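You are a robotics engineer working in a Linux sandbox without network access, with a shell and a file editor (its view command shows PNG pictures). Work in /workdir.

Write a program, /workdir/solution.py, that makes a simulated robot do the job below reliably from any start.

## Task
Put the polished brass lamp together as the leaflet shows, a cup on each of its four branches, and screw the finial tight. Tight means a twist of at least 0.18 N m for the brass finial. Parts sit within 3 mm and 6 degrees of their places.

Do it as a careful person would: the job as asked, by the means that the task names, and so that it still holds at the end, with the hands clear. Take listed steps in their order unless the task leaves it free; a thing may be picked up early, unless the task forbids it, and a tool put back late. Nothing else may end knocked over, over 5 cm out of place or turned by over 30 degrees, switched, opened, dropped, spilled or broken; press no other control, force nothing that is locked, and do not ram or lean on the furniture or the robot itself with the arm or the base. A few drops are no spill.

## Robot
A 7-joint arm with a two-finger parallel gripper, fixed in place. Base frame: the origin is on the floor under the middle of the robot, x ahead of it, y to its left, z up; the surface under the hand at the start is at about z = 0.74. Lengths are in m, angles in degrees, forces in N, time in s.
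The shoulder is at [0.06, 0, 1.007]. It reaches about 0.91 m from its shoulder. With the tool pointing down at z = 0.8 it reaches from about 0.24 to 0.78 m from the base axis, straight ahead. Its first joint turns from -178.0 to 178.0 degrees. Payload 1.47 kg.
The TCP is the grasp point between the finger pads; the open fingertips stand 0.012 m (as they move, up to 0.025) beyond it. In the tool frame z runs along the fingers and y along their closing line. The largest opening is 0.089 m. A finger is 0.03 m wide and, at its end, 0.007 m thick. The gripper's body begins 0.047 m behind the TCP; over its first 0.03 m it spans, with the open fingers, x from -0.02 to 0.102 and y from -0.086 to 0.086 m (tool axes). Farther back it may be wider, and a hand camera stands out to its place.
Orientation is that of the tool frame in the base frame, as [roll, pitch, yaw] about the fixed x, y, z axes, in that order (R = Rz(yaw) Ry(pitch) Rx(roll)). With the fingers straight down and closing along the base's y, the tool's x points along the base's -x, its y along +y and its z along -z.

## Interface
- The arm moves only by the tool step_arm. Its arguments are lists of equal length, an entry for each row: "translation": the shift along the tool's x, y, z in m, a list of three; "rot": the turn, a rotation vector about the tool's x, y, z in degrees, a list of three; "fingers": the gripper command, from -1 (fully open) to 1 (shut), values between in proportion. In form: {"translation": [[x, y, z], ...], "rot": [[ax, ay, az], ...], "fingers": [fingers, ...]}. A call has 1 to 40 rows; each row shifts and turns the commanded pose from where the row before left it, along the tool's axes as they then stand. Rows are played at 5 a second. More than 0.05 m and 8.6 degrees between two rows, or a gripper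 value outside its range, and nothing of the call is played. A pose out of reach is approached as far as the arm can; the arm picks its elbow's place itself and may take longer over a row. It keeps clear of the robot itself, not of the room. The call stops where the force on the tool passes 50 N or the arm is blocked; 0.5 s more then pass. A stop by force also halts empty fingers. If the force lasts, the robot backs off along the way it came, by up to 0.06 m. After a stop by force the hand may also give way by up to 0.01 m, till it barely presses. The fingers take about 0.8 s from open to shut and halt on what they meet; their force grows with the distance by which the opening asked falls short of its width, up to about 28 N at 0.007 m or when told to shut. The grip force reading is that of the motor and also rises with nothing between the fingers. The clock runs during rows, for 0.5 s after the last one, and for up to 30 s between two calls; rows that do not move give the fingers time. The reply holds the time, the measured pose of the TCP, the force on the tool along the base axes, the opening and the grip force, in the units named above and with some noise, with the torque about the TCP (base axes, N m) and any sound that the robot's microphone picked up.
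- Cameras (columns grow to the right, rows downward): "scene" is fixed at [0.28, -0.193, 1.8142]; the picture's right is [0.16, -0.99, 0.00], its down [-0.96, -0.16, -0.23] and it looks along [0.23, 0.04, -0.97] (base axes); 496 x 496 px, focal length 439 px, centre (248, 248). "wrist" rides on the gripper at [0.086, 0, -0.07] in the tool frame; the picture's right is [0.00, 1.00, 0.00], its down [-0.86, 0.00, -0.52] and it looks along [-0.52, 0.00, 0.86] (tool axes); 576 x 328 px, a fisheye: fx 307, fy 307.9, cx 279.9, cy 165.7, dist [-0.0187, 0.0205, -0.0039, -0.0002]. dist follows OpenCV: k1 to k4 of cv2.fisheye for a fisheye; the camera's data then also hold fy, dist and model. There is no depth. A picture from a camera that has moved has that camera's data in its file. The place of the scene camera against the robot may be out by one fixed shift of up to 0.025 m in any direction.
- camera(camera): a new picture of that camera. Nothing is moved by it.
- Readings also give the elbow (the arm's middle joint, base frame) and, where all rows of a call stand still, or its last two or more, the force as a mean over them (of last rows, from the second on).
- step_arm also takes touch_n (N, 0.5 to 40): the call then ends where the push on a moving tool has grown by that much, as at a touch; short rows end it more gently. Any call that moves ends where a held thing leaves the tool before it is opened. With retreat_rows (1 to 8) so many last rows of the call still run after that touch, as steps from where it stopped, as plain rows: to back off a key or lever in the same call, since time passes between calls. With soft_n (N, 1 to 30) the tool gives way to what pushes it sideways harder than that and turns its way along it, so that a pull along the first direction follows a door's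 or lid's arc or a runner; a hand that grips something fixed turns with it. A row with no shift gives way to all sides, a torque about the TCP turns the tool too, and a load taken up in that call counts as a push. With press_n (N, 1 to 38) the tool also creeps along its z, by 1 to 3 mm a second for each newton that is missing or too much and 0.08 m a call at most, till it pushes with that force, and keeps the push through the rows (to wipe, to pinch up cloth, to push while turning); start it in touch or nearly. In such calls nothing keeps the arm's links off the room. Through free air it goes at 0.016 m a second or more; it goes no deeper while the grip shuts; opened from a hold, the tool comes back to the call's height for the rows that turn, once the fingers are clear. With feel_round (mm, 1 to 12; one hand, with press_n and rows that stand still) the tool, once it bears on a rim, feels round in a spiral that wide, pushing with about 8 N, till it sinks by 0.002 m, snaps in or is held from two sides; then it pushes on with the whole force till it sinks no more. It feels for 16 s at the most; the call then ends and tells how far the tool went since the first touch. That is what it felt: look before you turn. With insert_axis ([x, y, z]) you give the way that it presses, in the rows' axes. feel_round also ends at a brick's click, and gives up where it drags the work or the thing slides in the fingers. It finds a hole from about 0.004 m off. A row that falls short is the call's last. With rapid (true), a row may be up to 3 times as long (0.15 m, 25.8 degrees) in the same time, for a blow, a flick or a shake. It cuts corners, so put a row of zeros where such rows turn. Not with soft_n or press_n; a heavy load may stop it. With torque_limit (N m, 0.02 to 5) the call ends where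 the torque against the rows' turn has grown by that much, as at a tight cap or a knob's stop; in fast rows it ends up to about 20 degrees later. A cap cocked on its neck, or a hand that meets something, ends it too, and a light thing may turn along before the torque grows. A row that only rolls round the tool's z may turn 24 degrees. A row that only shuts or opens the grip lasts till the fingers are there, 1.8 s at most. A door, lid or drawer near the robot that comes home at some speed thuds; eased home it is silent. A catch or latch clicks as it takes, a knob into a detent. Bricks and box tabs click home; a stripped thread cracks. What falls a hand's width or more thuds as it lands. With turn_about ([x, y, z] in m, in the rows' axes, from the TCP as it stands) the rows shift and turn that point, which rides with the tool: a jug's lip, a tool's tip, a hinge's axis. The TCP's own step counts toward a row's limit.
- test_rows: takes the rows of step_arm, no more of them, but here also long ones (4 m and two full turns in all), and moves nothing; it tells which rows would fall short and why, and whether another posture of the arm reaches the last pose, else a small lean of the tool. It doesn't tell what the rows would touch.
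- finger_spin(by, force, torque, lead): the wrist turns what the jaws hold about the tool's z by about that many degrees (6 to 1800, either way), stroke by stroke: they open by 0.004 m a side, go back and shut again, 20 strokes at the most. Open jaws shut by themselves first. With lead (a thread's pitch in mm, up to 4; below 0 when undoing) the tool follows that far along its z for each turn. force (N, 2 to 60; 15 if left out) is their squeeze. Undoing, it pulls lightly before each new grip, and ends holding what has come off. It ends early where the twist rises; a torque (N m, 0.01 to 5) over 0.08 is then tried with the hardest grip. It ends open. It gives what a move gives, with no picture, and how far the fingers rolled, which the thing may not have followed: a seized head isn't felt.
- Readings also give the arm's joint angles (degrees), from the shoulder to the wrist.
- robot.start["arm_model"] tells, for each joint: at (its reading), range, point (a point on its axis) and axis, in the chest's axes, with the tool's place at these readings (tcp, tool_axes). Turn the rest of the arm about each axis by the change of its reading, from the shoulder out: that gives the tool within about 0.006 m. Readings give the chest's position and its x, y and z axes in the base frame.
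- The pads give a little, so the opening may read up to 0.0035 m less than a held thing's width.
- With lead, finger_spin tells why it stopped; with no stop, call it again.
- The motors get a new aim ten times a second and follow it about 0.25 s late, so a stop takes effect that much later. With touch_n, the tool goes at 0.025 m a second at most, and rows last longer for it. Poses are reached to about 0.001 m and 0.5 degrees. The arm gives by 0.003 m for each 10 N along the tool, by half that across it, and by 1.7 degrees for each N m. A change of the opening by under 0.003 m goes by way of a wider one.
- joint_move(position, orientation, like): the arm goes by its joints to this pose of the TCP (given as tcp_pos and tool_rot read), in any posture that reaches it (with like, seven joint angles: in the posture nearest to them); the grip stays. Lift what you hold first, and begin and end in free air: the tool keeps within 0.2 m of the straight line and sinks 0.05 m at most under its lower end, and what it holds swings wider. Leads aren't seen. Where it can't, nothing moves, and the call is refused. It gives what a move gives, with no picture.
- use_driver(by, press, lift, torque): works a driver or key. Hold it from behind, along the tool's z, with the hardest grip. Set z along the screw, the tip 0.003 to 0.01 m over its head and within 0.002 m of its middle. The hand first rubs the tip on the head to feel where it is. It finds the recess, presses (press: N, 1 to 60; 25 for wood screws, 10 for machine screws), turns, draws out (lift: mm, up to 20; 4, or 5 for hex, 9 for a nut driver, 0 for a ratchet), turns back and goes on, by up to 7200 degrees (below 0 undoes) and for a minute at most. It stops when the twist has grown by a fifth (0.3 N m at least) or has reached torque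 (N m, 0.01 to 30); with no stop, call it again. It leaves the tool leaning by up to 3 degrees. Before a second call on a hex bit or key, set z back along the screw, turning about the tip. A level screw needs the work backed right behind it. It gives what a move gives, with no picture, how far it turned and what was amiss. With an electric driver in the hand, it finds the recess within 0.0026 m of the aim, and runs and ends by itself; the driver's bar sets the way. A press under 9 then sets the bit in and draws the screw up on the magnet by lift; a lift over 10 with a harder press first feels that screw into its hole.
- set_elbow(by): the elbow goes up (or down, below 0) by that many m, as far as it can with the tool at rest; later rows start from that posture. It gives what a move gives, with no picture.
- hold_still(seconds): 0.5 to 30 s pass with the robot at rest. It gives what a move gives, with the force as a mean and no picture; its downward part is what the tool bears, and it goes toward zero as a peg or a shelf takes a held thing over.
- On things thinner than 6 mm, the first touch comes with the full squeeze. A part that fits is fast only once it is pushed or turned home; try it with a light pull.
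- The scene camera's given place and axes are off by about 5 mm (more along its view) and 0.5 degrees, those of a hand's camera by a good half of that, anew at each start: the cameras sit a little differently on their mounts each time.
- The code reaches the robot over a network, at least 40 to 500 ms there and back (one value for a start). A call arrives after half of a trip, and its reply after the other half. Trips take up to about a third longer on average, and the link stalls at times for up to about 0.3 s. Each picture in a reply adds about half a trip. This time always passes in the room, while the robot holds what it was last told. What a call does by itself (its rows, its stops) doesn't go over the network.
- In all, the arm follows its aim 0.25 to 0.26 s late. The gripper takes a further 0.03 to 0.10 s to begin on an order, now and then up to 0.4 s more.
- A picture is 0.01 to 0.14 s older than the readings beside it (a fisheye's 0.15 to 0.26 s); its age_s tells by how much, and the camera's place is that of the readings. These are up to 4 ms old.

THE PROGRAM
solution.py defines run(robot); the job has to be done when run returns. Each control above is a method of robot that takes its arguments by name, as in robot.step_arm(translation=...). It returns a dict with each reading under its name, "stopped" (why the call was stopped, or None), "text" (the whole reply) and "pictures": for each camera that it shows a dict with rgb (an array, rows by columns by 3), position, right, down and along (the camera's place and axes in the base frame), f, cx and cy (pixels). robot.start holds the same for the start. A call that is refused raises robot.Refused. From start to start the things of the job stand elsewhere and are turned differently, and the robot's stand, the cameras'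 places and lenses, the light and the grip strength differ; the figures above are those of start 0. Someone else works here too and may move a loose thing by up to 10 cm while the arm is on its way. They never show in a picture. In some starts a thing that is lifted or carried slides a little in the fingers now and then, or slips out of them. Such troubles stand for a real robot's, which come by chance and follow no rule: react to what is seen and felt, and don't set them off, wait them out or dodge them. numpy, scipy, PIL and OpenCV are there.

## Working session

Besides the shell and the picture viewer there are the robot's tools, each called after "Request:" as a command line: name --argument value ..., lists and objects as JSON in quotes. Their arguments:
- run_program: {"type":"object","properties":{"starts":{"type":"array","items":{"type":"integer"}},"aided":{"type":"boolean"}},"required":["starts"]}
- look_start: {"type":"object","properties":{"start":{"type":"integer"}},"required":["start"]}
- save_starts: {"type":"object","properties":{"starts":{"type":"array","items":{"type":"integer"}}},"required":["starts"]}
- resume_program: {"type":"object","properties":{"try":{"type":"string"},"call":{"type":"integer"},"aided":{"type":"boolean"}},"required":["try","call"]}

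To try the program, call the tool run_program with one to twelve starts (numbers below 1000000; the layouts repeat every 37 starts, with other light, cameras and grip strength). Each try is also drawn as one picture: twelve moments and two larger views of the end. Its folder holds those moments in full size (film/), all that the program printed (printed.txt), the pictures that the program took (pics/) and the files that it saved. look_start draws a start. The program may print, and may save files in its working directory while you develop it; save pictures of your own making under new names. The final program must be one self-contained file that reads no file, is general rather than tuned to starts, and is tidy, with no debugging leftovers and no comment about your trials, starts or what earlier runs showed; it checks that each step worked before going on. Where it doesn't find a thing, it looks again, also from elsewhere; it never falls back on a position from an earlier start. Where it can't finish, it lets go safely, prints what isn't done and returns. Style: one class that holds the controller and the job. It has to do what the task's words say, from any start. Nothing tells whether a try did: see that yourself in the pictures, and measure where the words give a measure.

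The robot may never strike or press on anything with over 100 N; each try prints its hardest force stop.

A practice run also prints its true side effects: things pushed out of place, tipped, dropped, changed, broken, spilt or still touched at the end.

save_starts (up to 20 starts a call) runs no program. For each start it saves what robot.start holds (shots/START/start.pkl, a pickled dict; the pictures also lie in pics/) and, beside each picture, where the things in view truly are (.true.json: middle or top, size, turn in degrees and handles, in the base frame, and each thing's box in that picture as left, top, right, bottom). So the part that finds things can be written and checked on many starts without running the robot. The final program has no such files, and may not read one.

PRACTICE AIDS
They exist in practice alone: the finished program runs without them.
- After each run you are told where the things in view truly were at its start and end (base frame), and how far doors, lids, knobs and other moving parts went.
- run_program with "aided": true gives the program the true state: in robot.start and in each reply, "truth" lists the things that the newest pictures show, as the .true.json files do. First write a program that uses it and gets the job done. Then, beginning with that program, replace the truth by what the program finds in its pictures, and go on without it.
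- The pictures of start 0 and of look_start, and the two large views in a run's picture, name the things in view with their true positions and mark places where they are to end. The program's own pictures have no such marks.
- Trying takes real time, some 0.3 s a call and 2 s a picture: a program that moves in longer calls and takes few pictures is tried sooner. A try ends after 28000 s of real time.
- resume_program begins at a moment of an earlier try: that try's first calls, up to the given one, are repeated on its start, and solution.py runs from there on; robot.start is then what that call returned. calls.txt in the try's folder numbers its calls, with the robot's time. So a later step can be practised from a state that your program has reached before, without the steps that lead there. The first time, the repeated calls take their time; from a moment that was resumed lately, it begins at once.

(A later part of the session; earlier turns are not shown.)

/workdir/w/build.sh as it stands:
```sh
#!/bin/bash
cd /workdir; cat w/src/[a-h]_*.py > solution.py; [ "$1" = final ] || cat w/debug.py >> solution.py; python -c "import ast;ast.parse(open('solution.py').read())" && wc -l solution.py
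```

```bash
cd /workdir; cat w/src/d_vision.py w/src/e_search.py
```

```text
# ---------------------------------------------------------------- vision

def table_colour(pictures):
    """Colour of the grey table, the commonest dark and dull thing in view."""
    pixels = np.concatenate([cv2.blur(p['rgb'], (5, 5))[:200:4, ::4].reshape(-1, 3) for p in pictures]).astype(float)
    light = pixels.mean(1)
    return np.median(pixels[(np.ptp(pixels, axis=1) < 0.4 * light) & (light < np.median(light))], 0)


def make_view(picture, grey, fingers):
    """A hand-camera picture with its colours balanced and sorted by material, and the fingers' mesh in it."""
    colour = cv2.GaussianBlur((picture['rgb'] * grey.mean() / grey).astype(np.float32), (0, 0), 0.7)
    red, green, blue = colour.transpose(2, 0, 1)
    light = colour.mean(2) / np.float32(grey.mean())
    brass = np.clip(((green - 0.4 * red - 0.6 * blue) / (green + 20) - 0.04) / 0.12, 0, 1) * (red > 0.9 * green)
    wood = np.clip(((red - green) / (red + 20) - 0.07) / 0.06, 0, 1) * (1 - brass)
    paper = np.clip((light - 1.7) / 0.4, 0, 1) * (1 - wood)
    layers = np.dstack([colour, brass])
    slope = np.dstack([cv2.Scharr(layers, -1, 1, 0, scale=1 / 32), cv2.Scharr(layers, -1, 0, 1, scale=1 / 32)])
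    axes = Rotation.from_matrix(np.transpose([picture['right'], picture['down'], picture['along']])).as_matrix()
    view = Record(given=pose(axes, picture['position']), lens=np.array([picture['f'], picture['fy']]),
                  centre=np.array([picture['cx'], picture['cy']]), dist=picture['dist'], fingers=fingers.faces,
                  light=light, brass=brass, wood=wood, paper=paper, slope=slope, free=np.ones_like(brass))
    set_mount(view, np.zeros(7))
    cover(view, fingers, 3)
    return view


def set_mount(view, mount):
    """Correct a view for the camera's shift, turn (radians) and relative error of focal length."""
    view.camera = view.given @ shift(mount[:3]) @ turn(np.degrees(mount[3:6]))
    view.focal = view.lens * (1 + mount[6])


def silhouette(view, mesh, margin=0):
    """Mask of the pixels that a mesh covers, grown by a margin."""
    mask = np.zeros(view.brass.shape, np.uint8)
    w = np.linspace(0, 1, 6)[:-1, None, None, None]
    rims = (mesh.faces * (1 - w) + np.roll(mesh.faces, -1, 1) * w).transpose(1, 2, 0, 3).reshape(len(mesh.faces), -1, 3)
    for rim in np.round(project(view, rims) * 4).astype(np.int32):
        cv2.fillPoly(mask, [rim], 1, shift=2)
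    return cv2.dilate(mask, np.ones((2 * margin + 1,) * 2, np.uint8))


def cover(view, mesh, margin=2):
    """Mark the pixels of a mesh as accounted for."""
    view.free = view.free * (1 - silhouette(view, mesh, margin))


def project(view, points):
    """Pixels of base-frame points in a fisheye picture."""
    c = (points - view.camera[:3, 3]) @ view.camera[:3, :3]
    r = np.maximum(np.hypot(c[..., 0], c[..., 1]), 1e-9)
    angle = np.minimum(np.arctan2(r, c[..., 2]), 1.5)
    bent = angle * np.polyval([*view.dist[::-1], 1], angle ** 2)
    return view.centre + view.focal * c[..., :2] * (bent / r)[..., None]


def in_frame(view, pixels, margin=2):
    return ((pixels > margin) & (pixels < np.array(view.brass.shape[::-1]) - 1 - margin)).all(-1)


def sample(image, pixels):
    """Values of an image at an (n, m, 2) array of pixels, 0 outside it."""
    return cv2.remap(image, pixels.astype(np.float32), None, cv2.INTER_LINEAR)


def nearness(faces, eye, points):
    """For each line of sight: the point's distance over that of the first face hit, 0 for no hit."""
    v = faces - eye
    normal = np.cross(v[:, 1] - v[:, 0], v[:, 2] - v[:, 0])
    volume = dot(normal, v[:, 0])
    v, normal, volume = (a[volume < -1e-15] for a in (v, normal, volume))
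    corners, rays = unit(v), points - eye
    middle = unit(corners.sum(1))
    i, j = np.nonzero(middle @ unit(rays).T >= dot(corners, middle[:, None]).min(1, initial=1)[:, None])
    hit = (dot(np.cross(v, np.roll(v, -1, 1))[i], rays[j][:, None]) <= 0).all(1)
    result = np.zeros(len(points))
    np.maximum.at(result, j[hit], (dot(normal[i], rays[j]) / volume[i])[hit])
    return result


def contour(mesh, T, view, others=(), count=250):
    """Points on the edges of a mesh that a view shows, in the mesh's frame, with the edges'
    directions (the body lies to their left) and whether they are on its outline."""
    eye = apply(inverse(T), view.camera[:3, 3])
    a, b, n1, n2 = mesh.edges.transpose(1, 0, 2)
    front1, front2 = dot(eye - a, n1) > 0, dot(eye - a, n2) > 0
    keep = np.flatnonzero((front1 != front2) | (front1 & (dot(n1, n2) < 0.55)))
    keep = keep[dot(np.cross(n1[keep], n2[keep]), (b - a)[keep]) < 0]
    a, along, rim = a[keep], (b - a)[keep], (front1 != front2)[keep]
    across = np.cross(unit(a - eye), along) / norm(a - eye)[:, None]
    ends = np.cumsum(norm(across)) * view.focal[0]
    step = max(2.0, ends[-1] / (2 * count))
    s = np.arange(step / 2, ends[-1], step)
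    i = np.searchsorted(ends, s)
    t = 1 - (ends[i] - s) / (norm(across[i]) * view.focal[0])
    points, rim = a[i] + t[:, None] * along[i], rim[i]
    side = np.sign(dot(across[i], (n1 + n2)[keep][i]))[:, None]
    probes = points + unit(across[i]) * side * rim[:, None] * 0.4 * MM
    near = nearness(mesh.faces, eye, probes)
    seen = (near < 1 + MM / norm(points - eye)) & in_frame(view, project(view, apply(T, points)))
    other = nearness(np.concatenate([view.fingers, *others]), view.camera[:3, 3], apply(T, probes))
    seen &= other < 1.01
    near = np.maximum(near, other)
    return Record(points=points[seen], along=(unit(along[i]) * side)[seen], outer=(rim & (near == 0))[seen],
                  share=seen.mean() if len(seen) else 0, step=step, edge=keep[i][seen], t=t[seen])


def contour_pixels(line, T, view):
    """Pixels of a contour and its outward normals in the picture."""
    pixels = project(view, apply(T, line.points))
    tangent = unit(project(view, apply(T, line.points + 0.1 * MM * line.along)) - pixels)
    return pixels, np.c_[-tangent[:, 1], tangent[:, 0]]


def find_edges(view, pixels, normals, outer, reach):
    """Offset along each normal to the likeliest edge in the picture, and how clear that edge is (0 to 1)."""
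    s = np.arange(-reach - 1, reach + 1.1, 0.5)
    spots = pixels[:, None] + normals[:, None] * s[:, None]
    slope = sample(view.slope, spots).reshape(len(pixels), len(s), 2, 4)
    across = np.einsum('nsdc,nd->nsc', slope, normals)
    along = np.einsum('nsdc,nd->nsc', slope, normals[:, ::-1] * [1, -1])
    strength = norm(across[..., :3])
    clear = strength / (strength + 4) * strength ** 2 / (strength ** 2 + 3 * norm(along[..., :3]) ** 2 + 1e-9)
    fading = ndimage.maximum_filter1d(np.clip(-across[..., 3] / 0.1, 0, 1), 5, axis=1)
    merit = clear * np.where(outer[:, None], 0.35 + 0.65 * fading, 1) * np.exp(-0.7 * (s / reach) ** 2)
    peak = (strength[:, 1:-1] >= strength[:, :-2]) & (strength[:, 1:-1] > strength[:, 2:])
    rows = np.arange(len(pixels))
    k = np.argmax(merit[:, 1:-1] * peak, 1) + 1
    before, at, after = strength[rows, k - 1], strength[rows, k], strength[rows, k + 1]
    fine = 0.25 * (after - before) / np.maximum(2 * at - before - after, 1e-6)
    return s[k] + np.clip(fine, -0.25, 0.25), clear[rows, k] * peak[rows, k - 1]


def edge_terms(line, T, view, reach):
    """Residuals (px) and weights of a contour, its base-frame points, and each residual's gradient by its point."""
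    pixels, normals = contour_pixels(line, T, view)
    offset, clear = find_edges(view, pixels, normals, line.outer, reach)
    points = apply(T, line.points)
    gradient = dot(project(view, points[:, None] + 0.1 * MM * np.eye(3)) - pixels[:, None], normals[:, None]) / (0.1 * MM)
    weight = clear * np.where(line.outer, 1, 0.6) / (1 + (offset / (0.25 * reach)) ** 2)
    return Record(offset=offset, clear=clear, weight=weight, points=points, gradient=gradient)


def fit(mesh, T, views, slack, reaches=(8, 5, 3, 2), others=(), axes=np.eye(3), pivot=None):
    """Move a mesh onto the edges that the views show. The slack tells how far its pose may be out:
    three shifts (mm) and three turns about the given axes through the pivot."""
    prior = 1 / np.r_[np.multiply(slack[:3], MM), np.radians(slack[3:])] ** 2
    pivot = mesh.faces.mean((0, 1)) if pivot is None else pivot
    moved = np.zeros(6)
    for reach in reaches:
        centre = apply(T, pivot)
        H, g = np.diag(prior), -prior * moved
        for view in views:
            line = contour(mesh, T, view, others)
            if len(line.points) > 5:
                e = edge_terms(line, T, view, reach)
                J = np.c_[e.gradient @ axes, np.cross(e.points - centre, e.gradient) @ axes]
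                H, g = H + J.T @ (J * e.weight[:, None]), g + J.T @ (e.weight * e.offset)
        step = np.linalg.solve(H, g)
        moved += step
        T = shift(axes @ step[:3]) @ turn(axes @ np.degrees(step[3:]), 1, centre) @ T
    return T


def agreement(mesh, T, views, others=()):
    """How well the views bear out a brass mesh at a pose (0 to 1), and the length of edge (px) that they show."""
    marks, length = 0, 0
    for view in views:
        line = contour(mesh, T, view, others)
        if len(line.points) > 5:
            pixels, normals = contour_pixels(line, T, view)
            offset, clear = find_edges(view, pixels, normals, line.outer, 3)
            inside = sample(view.brass, pixels[:, None] - normals[:, None] * [[1.5], [3]]).max(1)
            marks += line.step * np.sum(clear * np.exp(-(offset / 1.2) ** 2) * (0.3 + 0.7 * inside))
            length += line.step * len(pixels)
    return marks / (length + 10), length


def calibrate(mount, sightings, reach):
    """One step of the joint fit of the camera's mount and the places of things that stand on the table.
    Sightings pair each such thing with the views that show it."""
    prior = 1 / np.array([3 * MM] * 3 + [0.006] * 3 + [0.006]) ** 2
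    H = np.diag(np.r_[prior, np.full(2 * len(sightings), 1 / 0.01 ** 2)])
    g = np.r_[-prior * mount, np.zeros(2 * len(sightings))]
    for k, (part, views) in enumerate(sightings):
        index = np.r_[:7, 7 + 2 * k, 8 + 2 * k]
        for view in views:
            set_mount(view, mount)
            line = contour(part.kind.mesh, part.pose, view)
            if len(line.points) > 5:
                e = edge_terms(line, part.pose, view, reach)
                pixels, normals = contour_pixels(line, part.pose, view)
                R, eye = view.camera[:3, :3], view.camera[:3, 3]
                J = np.c_[-e.gradient @ R, -np.cross(e.points - eye, e.gradient) @ R,
                          dot(pixels - view.centre, normals), e.gradient[:, :2]]
                H[np.ix_(index, index)] += J.T @ (J * e.weight[:, None])
                g[index] += J.T @ (e.weight * e.offset)
    step = np.linalg.solve(H, g)
    for (part, _), by in zip(sightings, step[7:].reshape(-1, 2)):
        part.pose = shift([*by, 0]) @ part.pose
    return mount + step[:7]

# ---------------------------------------------------------------- finding things

def level_grid(xs, ys, z):
    return np.stack(np.broadcast_arrays(xs[:, None], ys[None], z), -1)


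def overhead(views, material, grid):
    """Share of the views that show a material at each point of a grid."""
    total, weights = 0, 0
    for view in views:
        pixels = project(view, grid)
        weight = sample(view.free, pixels) * np.exp(-(norm(grid - view.camera[:3, 3]) / 0.6) ** 4)
        total, weights = total + weight * sample(getattr(view, material), pixels), weights + weight
    return total / (weights + 0.05)


def find_fixture(views, material, footprint):
    """Pose of the rack or the leaflet, from a rectangle (mm) of its material with bare table around it."""
    xs, ys, cell = np.arange(0.1, 1.3, 0.005), np.arange(-0.9, 0.9, 0.005), 0.005
    image = (2 * overhead(views, material, level_grid(xs, ys, TABLE + 0.005)) - 1).astype(np.float32)
    (x0, x1), (y0, y1) = np.multiply(footprint, MM)
    half = int(np.hypot(x1, y1) / cell) + 8
    local = level_grid(*[np.arange(-half, half + 1) * cell] * 2, 0)
    found = []
    for yaw in range(0, 360, 4):
        x, y, _ = apply(turn(Z, -yaw), local).transpose(2, 0, 1)
        gap = np.maximum(np.maximum(x0 - x, x - x1), np.maximum(y0 - y, y - y1))
        template = ((-0.03 < gap) & (gap < 0)) * 1.0 - ((0 < gap) & (gap < 0.03) & (x < x1))
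        score = cv2.filter2D(image, -1, template.astype(np.float32), borderType=cv2.BORDER_REPLICATE)
        i, j = np.unravel_index(score.argmax(), score.shape)
        found.append((score[i, j], shift([xs[i], ys[j], TABLE]) @ turn(Z, yaw)))
    return max(found, key=lambda f: f[0])[1]


def find_leaflet(views):
    return placed(LEAFLET, find_fixture(views, 'paper', ((0, 100), (-211, 211))))


def find_rack(views):
    """The rack, turned so that its sockets fall on dark spots."""
    T = find_fixture(views, 'wood', ((-65, 65), (-95, 95)))
    close = best_views(views, T[:3, 3])
    poses = [fit(RACK, T @ turn(Z, a), close, (10, 10, 0.01, 0.01, 0.01, 4), (8, 5, 3)) for a in (0, 180)]
    return placed(RACK, min(poses, key=lambda T: sum(
        sample(cv2.erode(v.light, np.ones((3, 3))), project(v, apply(T, RACK_SOCKETS))[None]).sum() for v in close)))


def large_discs(views, count=3):
    """Middles of the widest patches of brass on the table."""
    grid = level_grid(np.arange(0.1, 1, 0.004), np.arange(-0.8, 0.8, 0.004), TABLE + 0.008)
    radius = norm(level_grid(*[np.arange(-22, 23) * 0.004] * 2, 0))
    score = cv2.filter2D(overhead(views, 'brass', grid), -1, (radius < 0.075) - 0.5 * (radius < 0.088))
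    for _ in range(count):
        middle = grid[np.unravel_index(score.argmax(), score.shape)]
        score[norm(grid - middle) < 0.1] = -np.inf
        yield np.array([*middle[:2], TABLE])


def best_views(views, point, count=4):
    """The nearest views in which a point and its surroundings are not hidden."""
    ring = point + np.array([[0, 0, 0], X, -X, Y, -Y]) * 0.025
    merit = np.array([sample(v.free, project(v, ring)[None]).mean() / norm(v.camera[:3, 3] - point) ** 2 for v in views])
    return [views[i] for i in np.argsort(-merit)[:count] if merit[i] > 0.3 * merit.max()]


def rough_pose(kind, rest, views, seed, window=18, cell=2 * MM):
    """The pose near a seed in which a kind's silhouettes cover the most brass and the least else, with its score."""
    half = int(kind.radius / cell) + 12
    span = np.arange(-half - window, half + window + 1) * cell
    grid = level_grid(seed[0] + span, seed[1] + span, seed[2])
    images = [sample(v.free * (2 * v.brass - 1), project(v, grid)) for v in views]
    cells = level_grid(*[np.arange(2.0 * window + 1)] * 2, 0)[..., :2]
    best = (-np.inf, None)
    for yaw in range(0, 360, 10 if not kind.round else 20 if 10 < lean(rest) < 170 else 360):
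        T = shift([*seed[:2], TABLE]) @ turn(Z, yaw) @ rest
        points, scores = apply(T, kind.points), 0
        for view, image in zip(views, images):
            eye = view.camera[:3, 3]
            shadow = eye[:2] + (points[:, :2] - eye[:2]) * ((seed[2] - eye[2]) / (points[:, 2:] - eye[2]))
            index = np.round((shadow - seed[:2]) / cell).astype(int) + half
            template = np.zeros((2 * half + 1,) * 2, np.float32)
            template[tuple(index[((index >= 0) & (index <= 2 * half)).all(1)].T)] = 1
            match = cv2.matchTemplate(image, template, cv2.TM_CCORR)
            slant = (seed - eye)[:2] / (eye - seed)[2] / cell
            scores += np.array([sample(match, (cells + slant * rise)[..., ::-1]) for rise in kind.rises]) / len(views)
        k, i, j = np.unravel_index(scores.argmax(), scores.shape)
        if scores[k, i, j] > best[0]:
            best = (scores[k, i, j], shift([(i - window) * cell, (j - window) * cell, kind.rises[k]]) @ T)
    return best


def settle(kind, T, views, others=(), propped=False, reaches=(6, 4, 3, 2)):
    """Refine the pose of a loose part. A round one rests on the table unless it may be propped on something."""
    spin = 0.05 if kind is not KINDS['branch ring'] and kind.round and abs(T[2, 2]) > 0.99 else 10
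    slack = (5, 5, 3, 6, 6, spin) if propped or not kind.round else (5, 5, 0.02, 0.05, 0.05, spin)
    return fit(kind.mesh, T, views, slack, reaches, others, pivot=kind.middle)


def identify(names, views, seed):
    """What the brass at a seed may be: for the likely kinds, the best pose and the evidence for it."""
    found, most = {}, 25
    for lying in (False, True):
        if any(f.quality > 0.5 for f in found.values()):
            break
        rough = [(*rough_pose(KINDS[name], rest, views, seed), name) for name in names
                 for rest in KINDS[name].rests if (10 < lean(rest) < 170) == lying]
        rough.sort(key=lambda r: -r[0])
        for score, T, name in rough[:6]:
            most = max(most, score)
            if score > 0.7 * most:
                kind = KINDS[name]
                if name == 'branch ring':
                    T = max((T @ turn(Z, a) for a in range(0, 90, 15)), key=lambda T: agreement(kind.mesh, T, views)[0])
                T = settle(kind, T, views)
                quality, length = agreement(kind.mesh, T, views)
                evidence = (quality - 0.2) * length * (0.8 if kind.round and lean(T) > 10 else 1)
                if name not in found or evidence > found[name].evidence:
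                    found[name] = Record(name=name, kind=kind, pose=T, quality=quality, evidence=evidence, cover=score)
    return {name: f for name, f in found.items() if f.cover > 0.7 * most and f.evidence > 0}


def find_parts(views, names):
    """Account for the brass in the views, the largest patch first. Yields the candidates for each thing found."""
    xs, ys = np.arange(0.05, 1.05, 0.003), np.arange(-0.85, 0.9, 0.003)
    grids = [level_grid(xs, ys, TABLE + z) for z in (0.008, 0.028)]
    share = np.array([overhead(views, 'brass', grid) for grid in grids])
    for _ in range(40):
        labels, count = ndimage.label(ndimage.maximum_filter(share.max(0), 3) > 0.6)
        areas = np.bincount(labels[share.max(0) > 0.6], minlength=1)
        if areas.max() < 12:
            return
        patch = labels == areas.argmax()
        inner = ndimage.distance_transform_edt(patch)
        seed = np.mean(grids, 0)[inner > 0.7 * inner.max()].mean(0)
        distance = norm((grids[0] - seed)[..., :2])
        close = best_views(views, seed, 3)
        found = identify(names, close, seed) if close else {}
        if not found:
            share[:, patch & (distance < 0.05)] = 0
            continue
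        yield found
        best = max(found.values(), key=lambda f: f.evidence)
        for view in views:
            cover(view, placed(best.kind.mesh, best.pose))
        near = np.ix_((distance < 0.12).any(1), (distance < 0.12).any(0))
        for layer, grid in zip(share, grids):
            layer[near] = np.minimum(layer[near], overhead(views, 'brass', grid[near]))


def name_parts(things, wanted):
    """Give the wanted names to the things that fit them best. The others are kept as nameless obstacles."""
    parts = [max(found.values(), key=lambda f: f.evidence) for found in things]
    merit = np.array([[found[name].evidence / best.evidence + found[name].quality if name in found else -1 for name in wanted]
                      for found, best in zip(things, parts)]).reshape(len(things), len(wanted))
    names = {i: wanted[j] for i, j in zip(*linear_sum_assignment(-merit)) if merit[i, j] > 0.6}
    return [things[i][names[i]] if i in names else Record(name=None, kind=part.kind, pose=part.pose)
            for i, part in enumerate(parts)]
```

```bash
cd /workdir; cat w/src/f_arm.py w/src/g_plan.py; cat w/debug.py
```

```text
# ---------------------------------------------------------------- the hand and the arm

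OPEN = 0.0886
SHOULDER = np.array([0.06, 0, 1.007])
EASY_RANGE = np.array([[-160, -105, -90, 36, -120, -60, -160], [160, 110, 90, 200, 120, 160, 160]])


def fingertip(width):
    """How far the fingertips stand beyond the TCP at an opening."""
    return 0.012 + 0.055 * (np.sqrt(1 - (0.6448 - (OPEN - width) / 0.11) ** 2) - 0.7643)


def finger_mesh(width):
    y, z = width / 2 / MM, fingertip(width) / MM
    finger = loft([[(-15.5, y, h), (15.5, y, h), (15.5, y + thick, h), (-15.5, y + thick, h)]
                   for h, thick in [(z - 65, 24), (z - 42, 13), (z - 22, 11), (z - 18, 7), (z - 1, 6.5)]])
    return joined([finger, placed(finger, turn(Z, 180))])


def hand_boxes(width, opened):
    """Boxes (low and high corner; y stands for both sides) that hold the hand while it goes between two openings."""
    y, wide, z = width / 2 / MM, opened / 2 / MM, fingertip(width) / MM
    return MM * np.array([[(-15.5, y + 1.5, z - 20), (15.5, wide + 7, z)],
                          [(-16, y + 1.5, z - 42), (16, wide + 13, z - 20)],
                          [(-20, y, -47), (20, wide + 28, z - 42)],
                          [(-25, -99, -80), (25, max(wide + 47, 57), -42)],
                          [(-45, -99, -155), (45, max(wide + 47, 62), -62)],
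                          [(-63, -99, -125), (0, 45, -75)],
                          [(20, -99, -135), (108, 28, -56)]])


def hand_corners(boxes):
    return np.array([c for low, high in boxes for c in itertools.product((low[0], high[0]), (-high[1], high[1]), (low[2], high[2]))])


def hand_gap(tool, boxes, points):
    """Distance from the hand to the nearest of some points."""
    x, y, z = tool[:3, :3].T @ points.T - (tool[:3, 3] @ tool[:3, :3])[:, None]
    y = abs(y)
    near = (x > -0.075) & (x < 0.12) & (y < 0.105) & (z > -0.165) & (z < 0.04)
    low, high = boxes.transpose(1, 2, 0)[..., None]
    squares = sum((np.clip(c[near], a, b) - c[near]) ** 2 for c, a, b in zip((x, y, z), low, high))
    return np.sqrt(squares.min(initial=1))


def arm_gap(bones, tree):
    """Distance from the forearm and the wrist, given by the points that join them, to the table and to a point tree."""
    points = np.linspace(bones[:, :-1], bones[:, 1:], 8).reshape(-1, 3)
    return min(points[:, 2].min() - TABLE, tree.query(points, distance_upper_bound=0.08)[0].min()) - 0.062


def make_arm(start):
    """The arm's kinematics in the base frame."""
    model, chest = start['arm_model'], pose(np.transpose(start['chest axes']), start['chest position'])
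    return Record(at=np.array(model['at']), limits=np.transpose(model['range']), points=apply(chest, model['point']),
                  axes=unit(model['axis'] @ chest[:3, :3].T), tool=chest @ pose(np.transpose(model['tool_axes']), model['tcp']))


def forward(arm, q):
    """Joint axes, points on them, and the tool's axes and place, for rows of joint angles."""
    R, p, axes, points = np.tile(np.eye(3), (len(q), 1, 1)), np.zeros((len(q), 3)), [], []
    for k in range(7):
        axes.append(R @ arm.axes[k])
        points.append(R @ arm.points[k] + p)
        by = Rotation.from_rotvec(axes[k] * np.radians(q[:, k:k + 1] - arm.at[k])).as_matrix()
        R, p = by @ R, points[k] + dot(by, (p - points[k])[:, None])
    return np.stack(axes, 1), np.stack(points, 1), R @ arm.tool[:3, :3], R @ arm.tool[:3, 3] + p


def postures(arm, tools):
    """Elbow-up postures for tool poses: their strain (infinite if out of reach), joint angles and outer bones."""
    tools = np.array(tools)
    q = np.array([[c[0], 20, 0, 100, 0, 60, -c[5]] for c in map(polar, tools)])
    give = np.array([1, 1, 0.02, 1, 1, 1, 1])
    for _ in range(24):
        axes, points, R, p = forward(arm, q)
        twist = Rotation.from_matrix(tools[:, :3, :3] @ R.transpose(0, 2, 1)).as_rotvec()
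        error = np.c_[tools[:, :3, 3] - p, 0.2 * twist]
        if norm(error).max() < MM:
            break
        J = np.concatenate([np.cross(axes, p[:, None] - points), 0.2 * axes], 2)
        pull = np.linalg.solve(J.transpose(0, 2, 1) @ (J * give[:, None]) + 1e-4 * np.eye(6), error[..., None])
        step = np.degrees(give * (J @ pull)[..., 0])
        q = np.clip(q + step / np.maximum(abs(step).max(1, keepdims=True) / 25, 1), *arm.limits)
    spare = np.minimum(q - EASY_RANGE[0], EASY_RANGE[1] - q).min(1)
    strain = (np.clip(30 - spare, 0, None) / 30) ** 2 + 0.5 * np.exp(-(q[:, 5] / 20) ** 2)
    back = tools[:, :3, 3, None] - tools[:, :3, 2, None] * [0.247, 0.15]
    return (np.where((norm(error) < MM) & (spare > 0), strain, np.inf), q,
            np.concatenate([points[:, [3, 5]], back.transpose(0, 2, 1)], 1))


def polar(T):
    """A tool pose as azimuth, radius and height about the shoulder, two tilts, and the spin about its own axis."""
    p = T[:3, 3] - SHOULDER
    R = turn(Z, -heading(p))[:3, :3] @ T[:3, :3]
    tilt = unit(np.array([R[1, 2], -R[0, 2], 0])) * (180 - lean(R))
    return np.array([heading(p), norm(p[:2]), p[2], *tilt[:2], heading(turn(-tilt)[:3, :3] @ R[:, 0])])


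def from_polar(azimuth, radius, height, roll, pitch, spin):
    return (shift(SHOULDER) @ turn(Z, azimuth) @ shift([radius, 0, height])
            @ turn([roll, pitch, 0]) @ turn(Z, spin) @ turn(X, 180))


def within_reach(T):
    """The pose itself, or the first one toward the robot that leaves the elbow bent."""
    for _ in range(40):
        wrist = T[:3, 3] - 0.247 * T[:3, 2] - SHOULDER
        along = wrist @ T[:3, 2]
        if np.hypot(along, norm(wrist - along * T[:3, 2]) - 0.076) < 0.632:
            break
        T = shift(-0.01 * unit(wrist * [1, 1, 0])) @ T
    return T


def straight(A, B, step=0.04, angle=7.0):
    """Poses from A (left out) to B along a line."""
    distance, between = apart(A, B)
    count = int(max(distance / step, between / angle)) + 1
    rotation = rotation_vector(inverse(A) @ B)
    return [shift(t * (B - A)[:3, 3]) @ A @ turn(rotation, t) for t in np.arange(1, count + 1) / count]


def swing(A, B):
    """Poses from A (left out) to B round the robot; the wrist never spins through its far side."""
    a, b = polar(A), polar(B)
    count = int(max(abs(b - a) / (4, 0.03, 0.03, 5, 5, 7))) + 1
    return [within_reach(from_polar(*a + t * (b - a))) for t in np.arange(1, count) / count] + [B]


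# ---------------------------------------------------------------- planning

PLAY = 12 * MM
SLIDING_PITCH = -40


def make_hold(kind, grip, in_tool):
    """A part in the fingers: its pose in the tool frame, and the room that the hand takes up."""
    boxes = hand_boxes(grip.width, grip.width + PLAY)
    return Record(kind=kind, grip=grip, pose=in_tool, boxes=boxes, corners=hand_corners(boxes))


def pitch(hold):
    """How far the hand leans over the upright part; the camera is on top where it is positive."""
    return np.degrees(np.arctan2(hold.pose[0, 2], -hold.pose[2, 2]))


def pitched(hold, angle):
    """The hold after the hand has pivoted about the pads' contact to a pitch."""
    return make_hold(hold.kind, hold.grip, turn(Y, pitch(hold) - angle, apply(hold.pose, hold.grip.contact)) @ hold.pose)


def tool_at(hold, goal, above):
    """The tool pose that has the held part a height above its goal."""
    return shift(Z * above) @ goal.base.pose @ goal.offset @ inverse(hold.pose)


def pivot_height(hold, goal):
    """The lowest height over its seat at which the rod, sticking through a part, is still short of the palm."""
    return goal.travel - hold.grip.contact[2] - apply(hold.pose, hold.grip.contact)[2] - 0.047 + 15 * MM


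def rise(tool, points, level):
    """Poses from a tool pose (left out) upward until points that ride with the tool are all above a level."""
    by = max(level - apply(tool, points)[:, 2].min(), 0)
    return [within_reach(T) for T in straight(tool, shift(Z * by) @ tool, 0.03)]


def laden(hold):
    return np.r_[hold.corners, apply(hold.pose, hold.kind.shell)]


def way_out(tool, hold):
    """Poses that draw the open fingers off a part and above whatever stands on the table."""
    back = tool @ shift(-Z * 0.04)
    return straight(tool, back, 0.02) + rise(back, hold.corners, TABLE + 0.068)


def route_cost(world, tools, hold, loaded=False):
    """Cost of passing through tool poses; infinite where they are out of reach or too near anything."""
    gap = 1
    for tool in tools:
        gap = min(gap, hand_gap(tool, hold.boxes, world.points))
        if loaded:
            gap = min(gap, world.tree.query(apply(tool @ hold.pose, hold.kind.shell[::3]), distance_upper_bound=0.02)[0].min() - 2 * MM)
        if gap < 1.5 * MM or apply(tool, hold.corners)[:, 2].min() < TABLE + 0.8 * MM:
            return np.inf
    strain, _, bones = postures(world.arm, tools)
    if arm_gap(bones, world.tree) < 5 * MM:
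        return np.inf
    return strain.max() + 1.5 * max(1 - gap / 0.008, 0) ** 2


def grasp_options(part):
    """Cost, grip and tool poses (the firmest first) for each direction from which a part may be taken."""
    axis = part.pose[:3, 2]
    for grip in part.kind.grips:
        if not part.kind.round:
            lines = [part.pose[:3, :3] @ grip.closing]
        elif abs(axis[2]) > 0.8:
            lines = [unit(np.cross(axis, turn(Z, a)[:3, 0])) for a in range(0, 180, 15)]
        else:
            lines = [unit(np.cross(axis, Z))]
        for y in (sign * line for line in lines for sign in (1, -1) if abs(line[2]) < 0.5):
            z = unit(y[2] * y - Z)
            square = pose(np.transpose([np.cross(y, z), y, z]), apply(part.pose, grip.contact))
            for tilt in (0, 10, -10, 20, -20, 28, -28, 35, -35, 42, -42, 50, 58):
                tools = [(extra + 1.5 * (1 - share), square @ turn(Y, tilt)
                          @ shift([np.sign(tilt) * side, 0, max(share * grip.depth, 2.5 * MM) - fingertip(grip.width)]))
                         for share in (1, 0.7, 0.45) for extra, side in ((0, 0), (0.3, 8 * MM))]
                yield grip.cost + abs(tilt) / 100 + (tilt / 50) ** 2, grip, tools


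def grasps(world, part):
    """The grasps that fit between a part's neighbours and are within reach, the best first."""
    near = world.points[norm(world.points - part.pose[:3, 3]) < 0.3]
    own, found = apply(part.pose, part.kind.points[::2]), []
    for cost, grip, tools in grasp_options(part):
        hold = make_hold(part.kind, grip, None)
        for extra, tool in tools:
            if (apply(tool, hold.corners)[:, 2].min() > TABLE + 0.9 * MM and hand_gap(tool, hold.boxes, own) > 0.3 * MM
                    and (gap := hand_gap(tool, hold.boxes, near)) > 1.5 * MM):
                hold.pose = inverse(tool) @ part.pose
                found.append(Record(tool=tool, hold=hold, cost=cost + extra + max(1 - gap / 0.008, 0) + abs(polar(tool)[5]) / 500))
                break
    for grasp, strain in zip(found, postures(world.arm, [g.tool for g in found])[0] if found else []):
        grasp.cost += strain + sum(2 for T in world.failed if np.less(apart(T, grasp.tool), (0.03, 25)).all())
    return sorted((g for g in found if g.cost < np.inf), key=lambda g: g.cost)


def plan_placing(world, hold, goals):
    """The best way to bring a held part to one of some goals and get the hand clear again, or None."""
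    options = [Record(goal=goal, last=last, cost=goal.cost + extra) for goal in goals
               for extra, last in [(0, hold), (0.4, pitched(hold, SLIDING_PITCH))][:1 + goal.pivots]
               if lean(hold.pose) > 180 - goal.lean_limit]
    options = [o for o in options if hand_gap(tool_at(o.last, o.goal, 0), hold.boxes, world.points) > 1.5 * MM]
    if not options:
        return None
    seats = [tool_at(o.last, o.goal, 0) for o in options]
    for option, seat, strain in zip(options, seats, postures(world.arm, seats)[0]):
        option.cost += abs(polar(seat)[5]) / 500 + ((180 - lean(seat)) / 90) ** 2
        option.least = option.cost + strain
    best = None
    for option in sorted(options, key=lambda o: o.least)[:12]:
        if option.least > (best.cost - 0.1 if best else 1e9):
            break
        goal, last = option.goal, option.last
        standoff, seat = tool_at(hold, goal, goal.travel + goal.standoff), tool_at(last, goal, 0)
        option.way_in = rise(standoff, laden(hold), world.level)[::-1] + [standoff]
        level = 0 if last is hold else max(pivot_height(hold, goal), 0)
        turning = [tool_at(pitched(hold, a), goal, level) for a in np.linspace(pitch(hold), pitch(last), 5)]
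        out = way_out(seat, hold)
        down = straight(standoff, turning[0], 0.02) + turning + straight(turning[-1], seat, 0.03)
        option.cost += max(route_cost(world, option.way_in, hold, True),
                           route_cost(world, down + out + rise(out[-1], hold.corners, world.level), hold))
        if option.cost < (best.cost if best else np.inf):
            best = option
    return best


def plan_transfer(world, part, goals):
    """The best grasp of a part from which it can be brought to one of some goals, or None."""
    best, placings = None, {}
    for grasp in grasps(world, part):
        if best and grasp.cost > best.cost - 0.5:
            break
        hold = grasp.hold
        key = tuple(np.round(hold.pose[:3, 2 * part.kind.round:] * ([20] * (3 - 2 * part.kind.round) + [400])).flat)
        if key not in placings:
            placings[key] = plan_placing(world, hold, goals)
        if placings[key] is None or best and grasp.cost + placings[key].cost > best.cost:
            continue
        out = way_out(grasp.tool, hold)
        grasp.way_in = rise(out[-1], hold.corners, world.level)[::-1] + out[-1:]
        lift = rise(grasp.tool, laden(hold), world.level)
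        grasp.cost += placings[key].cost + 0.5 * max(route_cost(world, out + grasp.way_in, hold),
                                                     route_cost(world, lift[1:], hold, True))
        if grasp.cost < (best.cost if best else np.inf):
            best = grasp
    return best


def make_goal(base, offset, travel=0.0, standoff=0.03, pivots=False, lean_limit=180, cost=0):
    """A pose for a part, given relative to a base part; it is reached by a travel straight down."""
    return Record(base=base, offset=offset, travel=travel, standoff=standoff, pivots=pivots, lean_limit=lean_limit, cost=cost)


def lamp_goals(lamp, name):
    """The places on the lamp, as it stands, where a part of this name may go."""
    taken = [part.goal for part in lamp if part.name == name]
    if name == 'branch':
        ring = next(part for part in lamp if part.name == 'branch ring')
        sockets = [turn(Z, a) @ shift([SOCKET, 0, 0.02]) for a in range(0, 360, 90)]
        return [make_goal(ring, socket, PEG, 0.045) for socket in sockets if not any(np.allclose(socket, g.offset) for g in taken)]
    yaws = [turn(Z, a) for a in range(0, 360, 15)]
    if name == 'cup':
        return [make_goal(part, shift(CUP_SEAT) @ yaw, PIN, 0.04) for part in lamp
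                if part.name == 'branch' and not any(g.base is part for g in taken) for yaw in yaws]
    seat = FOOT_TOP + sum(KINDS[n].height for n in STEPS[:STEPS.index(name)] if n != 'branch')
    return [make_goal(lamp[0], shift(Z * seat) @ yaw, ROD_TOP - seat, 0.02, name != 'finial', 4 if name == 'finial' else 180)
            for yaw in yaws]


def table_goals(world, outline, rest):
    """Free places within an outline on the table where a part may be left at rest, its top away from the robot."""
    spots = level_grid(np.arange(0, 0.7, 0.02), np.arange(-0.6, 0.7, 0.02), TABLE).reshape(-1, 3)
    spots = spots[(spots[:, :2] @ outline[:, :2].T + outline[:, 2] < -0.02).all(1)]
    room = cKDTree(world.points[:, :2]).query(spots[:, :2])[0]
    cost = np.clip(0.13 - room, 0, 1) * 20 + (norm((spots - SHOULDER)[:, :2]) - 0.43) ** 2 * 60
    goals = []
    for _ in range(3):
        spot, yaws = spots[cost.argmin()], range(0, 360, 30)
        for T in (shift(spot) @ turn(Z, a) @ rest for a in yaws):
            goals.append(make_goal(Record(pose=T), pose(), cost=cost.min() + norm(T[:2, 2]) - T[:2, 2] @ unit(spot[:2])))
        cost[norm(spots - spot) < 0.08] = np.inf
    return goals


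def make_world(arm, things, fixtures, failed=()):
    """What the hand must keep clear of, the level above all of it, and grasps that have not worked."""
    points = np.concatenate([apply(t.pose, t.kind.shell) for t in things] + fixtures)
    return Record(arm=arm, points=points, tree=cKDTree(points), level=points[:, 2].max() + 0.02, failed=failed)




# ---- development hooks
import os, pickle
np.set_printoptions(precision=4, suppress=True, linewidth=200)
LOG = []
def _t(job): return f'{job.t:6.1f}'
def _pp(T): return f'{(T[:3,3]*1e3).round(1)} ln{lean(T):.1f} hd{heading(T[:,0]):.0f}'
_read = LampJob.read
def read(self, reply):
    self.t = reply['t']; self.last = reply
    if reply.get('heard'): print('      heard', reply['heard'], reply['t'])
    return _read(self, reply)
LampJob.read = read
_play = LampJob.play
def play(self, steps, **o):
    s = _play(self, steps, **o)
    if o or s or norm(self.force[:2]) > 2.5: print('     ', _t(self), 'play', len(steps), {k: v for k, v in o.items() if k != 'insert_axis'}, (self.tool[:3, 3] * 1e3).round(1), 'F', self.force, 'T', self.last['wrist_torque'], 'w', self.width, s[11:48])
    return s
LampJob.play = play
_picture = LampJob.picture
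def picture(self):
    time.sleep(0.3)
    r = self.robot.camera(camera='wrist'); self.truth = r.get('truth'); self.npic = getattr(self, 'npic', -1) + 1
    self.note = dict(n=self.npic, t=self.t, tool=self.tool, width=self.width, pic=r['pictures']['wrist'], truth=self.truth, marks=[]); LOG.append(self.note)
    return r['pictures']['wrist'], placed(finger_mesh(self.width), self.tool)
LampJob.picture = picture
def _truth(self, part):
    if not getattr(self, 'truth', None): return ''
    c = apply(part.pose, part.kind.middle); t = min(self.truth, key=lambda t: norm(t['centre'] - c) + (part.name.split()[-1] not in t['name']))
    return f"| true {t['name']} d{((c - t['centre']) * 1e3).round(1)} tilt {t['tilt']}"
_agreement = agreement
def agreement(*a, **k):
    global LASTQ
    LASTQ = _agreement(*a, **k); ALLQ.append(round(LASTQ[0], 2)); return LASTQ
ALLQ = []
def hook(name, say):
    f = getattr(LampJob, name)
    def g(self, *a, **k):
        del ALLQ[:]; before = [p.pose for p in self.lamp]; r = 'EXC'; c0 = time.process_time()
        try:
            r = f(self, *a, **k); return r
        finally:
            try:
                if hasattr(self, 'note'): self.note['marks'].append((name, [(p.name, p.pose) for p in self.lamp + self.loose + ([self.held] if self.held else [])]))
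                print('  ', _t(self), f'#{getattr(self, "npic", -1)}', name, say(self, r, *a), 'EXC' if isinstance(r, str) else '')
            except Exception as e: print('hook', name, repr(e))
    setattr(LampJob, name, g)
hook('sight', lambda s, r, p, *a: f'{p.name} {_pp(p.pose)} q{ALLQ} {_truth(s, p)}')
hook('find_in_hand', lambda s, r, *a: f'{(apply(s.held.hold.pose, s.held.hold.grip.contact)*1e3).round(1)} pitch {pitch(s.held.hold):.1f} roll {np.degrees(s.held.hold.pose[1,2]):.1f} w{s.width} q{ALLQ} {_truth(s, s.held)}')
hook('track', lambda s, r, parts, *a: f'{parts[0].name}+{len(parts)-1} {_pp(parts[0].pose)} q{r[0]:.2f} len{r[1]:.0f} {_truth(s, parts[0])}')
hook('seated', lambda s, r, p, *a: f'{p.name} {r} off {((p.pose-p.goal.base.pose@p.goal.offset)[:3,3]*1e3).round(1)}')
hook('calibrate', lambda s, r, *a: f'{s.mount[:3]*1e3} {np.degrees(s.mount[3:6])} {s.mount[6]:.4f} foot {_pp(s.lamp[0].pose)}')
hook('survey', lambda s, r, *a: '; '.join(f"{p.name} {apply(p.pose,p.kind.middle).round(3)} {lean(p.pose):.0f} q{getattr(p,'quality',0):.2f}" for p in s.loose))
hook('engage', lambda s, r, g: f'depth {(g.travel - s.height_over(g))*1e3:.1f}')
hook('lower', lambda s, r, g, *a: f'above {s.height_over(g)*1e3:.1f} F {s.force}')
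hook('climb', lambda s, r: f'{np.round(s.joints)}')
_pick = LampJob.pick
def pick(self, part, grasp):
    print('==', _t(self), 'PICK', part.name, _pp(part.pose), f'grip {grasp.hold.grip.width*1e3:.0f} pitch {pitch(grasp.hold):.0f} cost {grasp.cost:.2f}', polar(grasp.tool).round(2))
    return _pick(self, part, grasp)
LampJob.pick = pick
_place = LampJob.place
def place(self, pl):
    print('  ', _t(self), 'PLACE', 'lamp' if pl.goal.travel else 'table', _pp(pl.goal.base.pose @ pl.goal.offset), 'pivot' if getattr(pl, 'last', self.held.hold) is not self.held.hold else '', f'cost {getattr(pl, "cost", -1):.2f}', polar(pl.way_in[-1]).round(2))
    return _place(self, pl)
LampJob.place = place
def run(robot):
    job = LampJob(robot)
    try: job.run()
    finally:
        pickle.dump(dict(log=LOG, mount=job.mount, grey=job.grey), open('log.pkl', 'wb'))
        print('time', job.t, 'cpu', round(time.process_time()), '\n' + '.\n' * 30)
```

```bash
cd /workdir; w/build.sh; python -m pyflakes solution.py 2>&1 | head -20; cat w/feas.py
```

```text
1413 solution.py
python3.13: No module named pyflakes
exec(open('/workdir/w/dev.py').read())
NAMES={'lamp foot':'foot','vase stem':'vase stem','brass collar':'collar','large oil dish':'large dish','beaded stem':'beaded stem','branch ring':'branch ring','lamp branch':'branch','slim stem':'slim stem','small oil dish':'small dish','oil cup':'cup','brass finial':'finial'}
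def layout(s):
    parts=[]
    for t in truth(s):
        n=NAMES[t['name']]; k=KINDS[n]
        if n=='branch':
            R=turn(X,-t['tilt']) if t['tilt']>60 else turn(Y,t['tilt'])
            T=shift(t['centre'])@turn(Z,t['yaw'])@R@shift(-k.middle)
        else: T=shift([*t['centre'][:2],TABLE])
        parts.append(Record(name=n,kind=k,pose=T))
    return parts
if __name__=='__main__':
  for s in map(int,sys.argv[1:]):
    st=pickle.load(open(f'shots/{s}/start.pkl','rb')); arm=make_arm(st); loose=layout(s); t0=time.time()
    lamp=[p for p in loose if p.name=='foot']; loose=[p for p in loose if p.name!='foot']
    outline=ConvexHull([p.pose[:2,3] for p in loose]).equations; line=[]
    for name in STEPS:
        c=sorted([p for p in loose if p.name==name],key=lambda p:(lean(p.pose)<45,norm(p.pose[:2,3])))
        if not c: continue
        part=c[0]; loose=[p for p in loose if p is not part]; w=make_world(arm,lamp+loose,[]); w.level=max(w.level,1.025); goals=lamp_goals(lamp,name)
        for stage in range(3):
            g=plan_transfer(w,part,goals)
            if g: break
            for rest in [r for r in part.kind.rests if lean(r)<lean(part.pose)+20]:
                tg=table_goals(w,outline,rest); h=plan_transfer(w,part,tg)
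                if h: break
            if not h: break
            pl=plan_placing(w,h.hold,tg); line.append(f'[{name} r{norm(part.pose[:2,3]):.2f} {lean(part.pose):.0f}->{lean(rest):.0f} g{h.hold.grip.width*1e3:.0f} t{180-lean(h.tool):.0f} c{h.cost:.1f}]'); part.pose=pl.goal.base.pose
        if not g: line.append('FAIL '+name); goal=goals[0]
        else:
            pl=plan_placing(w,g.hold,goals); goal=pl.goal
            tilt=180-lean(g.tool)
            if tilt>5 or g.cost>1.5: line.append(f'{name} r{norm(part.pose[:2,3]):.2f} g{g.hold.grip.width*1e3:.0f} t{tilt:.0f}/{180-lean(g.hold.pose):.0f} c{g.cost:.1f};')
        part.pose=goal.base.pose@goal.offset; part.goal=goal; lamp.append(part)
    print(s,f'{time.time()-t0:.0f}s',*line,flush=True)
```

Request:
run_program --starts '[19]' --aided true

```text
start 19: the program ran to its end; ended at 667 s after 308 calls; force stops 0; side effects: none; picture: runs/016_start19/film.png
truly, at the start (base frame, m): lamp foot middle [0.534, 0.005, 0.862], turned -95.0 degrees; vase stem middle [0.375, 0.11, 0.763], turned -76.0 degrees; brass collar middle [0.336, 0.335, 0.748], turned 135.0 degrees; large oil dish middle [0.482, 0.281, 0.753], turned -148.0 degrees; beaded stem middle [0.39, 0.461, 0.759], turned 78.0 degrees; branch ring middle [0.657, 0.257, 0.75], turned -86.0 degrees; slim stem middle [0.504, 0.155, 0.755], turned -110.0 degrees; small oil dish middle [0.348, -0.005, 0.75], turned -122.0 degrees; lamp branch middle [0.667, -0.209, 0.763], turned -74.0 degrees; oil cup middle [0.457, -0.444, 0.754], turned -175.0 degrees; lamp branch middle [0.328, -0.236, 0.763], turned -22.0 degrees; oil cup middle [0.55, -0.421, 0.754], turned -153.0 degrees; lamp branch middle [0.672, -0.313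, 0.763], turned 32.0 degrees; oil cup middle [0.354, -0.435, 0.754], turned -179.0 degrees; lamp branch middle [0.663, 0.056, 0.763], turned 62.0 degrees; oil cup middle [0.453, -0.325, 0.754], turned 145.0 degrees
truly, at the end (base frame, m): lamp foot middle [0.534, 0.005, 0.862], turned -95.0 degrees; vase stem middle [0.533, 0.005, 0.797], turned -15.0 degrees; brass collar middle [0.534, 0.005, 0.828], turned -172.0 degrees; large oil dish middle [0.482, 0.281, 0.753], turned -148.0 degrees; beaded stem middle [0.39, 0.461, 0.759], turned 78.0 degrees; branch ring middle [0.657, 0.257, 0.75], turned -86.0 degrees; slim stem middle [0.504, 0.155, 0.755], turned -110.0 degrees; small oil dish middle [0.348, -0.005, 0.75], turned -122.0 degrees; lamp branch middle [0.667, -0.209, 0.763], turned -74.0 degrees; oil cup middle [0.457, -0.444, 0.754], turned -175.0 degrees; lamp branch middle [0.328, -0.236, 0.763], turned -22.0 degrees; oil cup middle [0.55, -0.421, 0.754], turned -153.0 degrees; lamp branch middle [0.672, -0.313, 0.763], turned 32.0 degrees; oil cup middle [0.354, -0.435, 0.754], turned -179.0 degrees; lamp branch middle [0.663, 0.056, 0.763], turned 62.0 degrees; oil cup middle [0.453, -0.325, 0.754], turned 145.0 degrees
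33.4   5.1 740. ] ln0.0 hd-0 q0.55 len2014 | true lamp foot d[-0.6  0.1  0.5] tilt 0 
    571.7 #106 track foot+0 [533.4   5.1 740. ] ln0.0 hd-0 q0.55 len2014 | true lamp foot d[-0.6  0.1  0.5] tilt 0 
    571.7 #106 track foot+0 [488.7 281.2 740. ] ln0.0 hd-0 q0.14 len1840 | true lamp foot d[-45.3 276.2   0.5] tilt 0 
    571.7 #106 track foot+0 [338.    2.1 740. ] ln0.0 hd-0 q0.04 len1838 | true lamp foot d[-196.    -2.9    0.5] tilt 0 
    571.7 #106 survey large dish [0.481 0.282 0.753] 0 q0.57; small dish [ 0.348 -0.005  0.75 ] 0 q0.63; branch ring [0.657 0.257 0.75 ] 0 q0.55; cup [ 0.457 -0.444  0.754] 0 q0.52; cup [ 0.55  -0.422  0.754] 0 q0.50; cup [ 0.354 -0.436  0.755] 0 q0.62; cup [ 0.453 -0.325  0.755] 0 q0.60; branch [ 0.672 -0.313  0.763] 5 q0.41; branch [0.663 0.057 0.763] 5 q0.48; branch [ 0.668 -0.209  0.762] 5 q0.43; branch [ 0.327 -0.236  0.764] 6 q0.48; finial [ 0.291 -0.306  0.77 ] 0 q0.35; beaded stem [0.389 0.462 0.759] 0 q0.38; slim stem [0.503 0.155 0.755] 0 q0.66; collar [ 0.547 -0.058  0.768] 88 q0.32 
Trouble: no vase stem is to be seen
    604.1 #106 climb [-40. -20. -23. 127. -15.  34.  10.] 
    635.1 #118 track foot+0 [533.5   5.1 740. ] ln0.0 hd-0 q0.51 len1988 | true lamp foot d[-0.5  0.1  0.5] tilt 0 
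    635.1 #118 track foot+0 [533.5   5.1 740. ] ln0.0 hd-0 q0.51 len1988 | true lamp foot d[-0.5  0.1  0.5] tilt 0 
    635.1 #118 track foot+0 [486.9 282.8 740. ] ln0.0 hd-0 q0.12 len1834 | true lamp foot d[-47.1 277.8   0.5] tilt 0 
    635.1 #118 track foot+0 [351.3  -2.4 740. ] ln0.0 hd-0 q0.05 len1436 | true lamp foot d[-182.7   -7.4    0.5] tilt 0 
    635.1 #118 survey large dish [0.481 0.282 0.753] 0 q0.57; small dish [ 0.348 -0.005  0.75 ] 0 q0.61; branch ring [0.657 0.257 0.75 ] 0 q0.53; cup [ 0.458 -0.443  0.755] 0 q0.54; cup [ 0.55  -0.421  0.755] 0 q0.51; cup [ 0.354 -0.435  0.755] 0 q0.55; cup [ 0.453 -0.325  0.754] 0 q0.57; branch [ 0.672 -0.313  0.763] 5 q0.42; branch [ 0.668 -0.208  0.764] 7 q0.35; branch [0.663 0.057 0.763] 5 q0.46; branch [ 0.327 -0.236  0.763] 5 q0.50; finial [ 0.291 -0.306  0.77 ] 0 q0.35; beaded stem [0.39  0.461 0.759] 0 q0.44; slim stem [0.503 0.155 0.755] 0 q0.51 
Trouble: no vase stem is to be seen
    666.7 #118 climb [-41. -18. -10. 127.  -7.  33.   5.] 
Not done: vase stem, collar, large dish, beaded stem, branch ring, branch, branch, branch, branch, slim stem, small dish, finial, cup, cup, cup, cup
time 666.7 cpu 219 
.
.
.
.
.
.
.
.
.
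.
.
.
.
.
.
.
.
.
.
.
.
.
.
.
.
.
.
.
.
.
```

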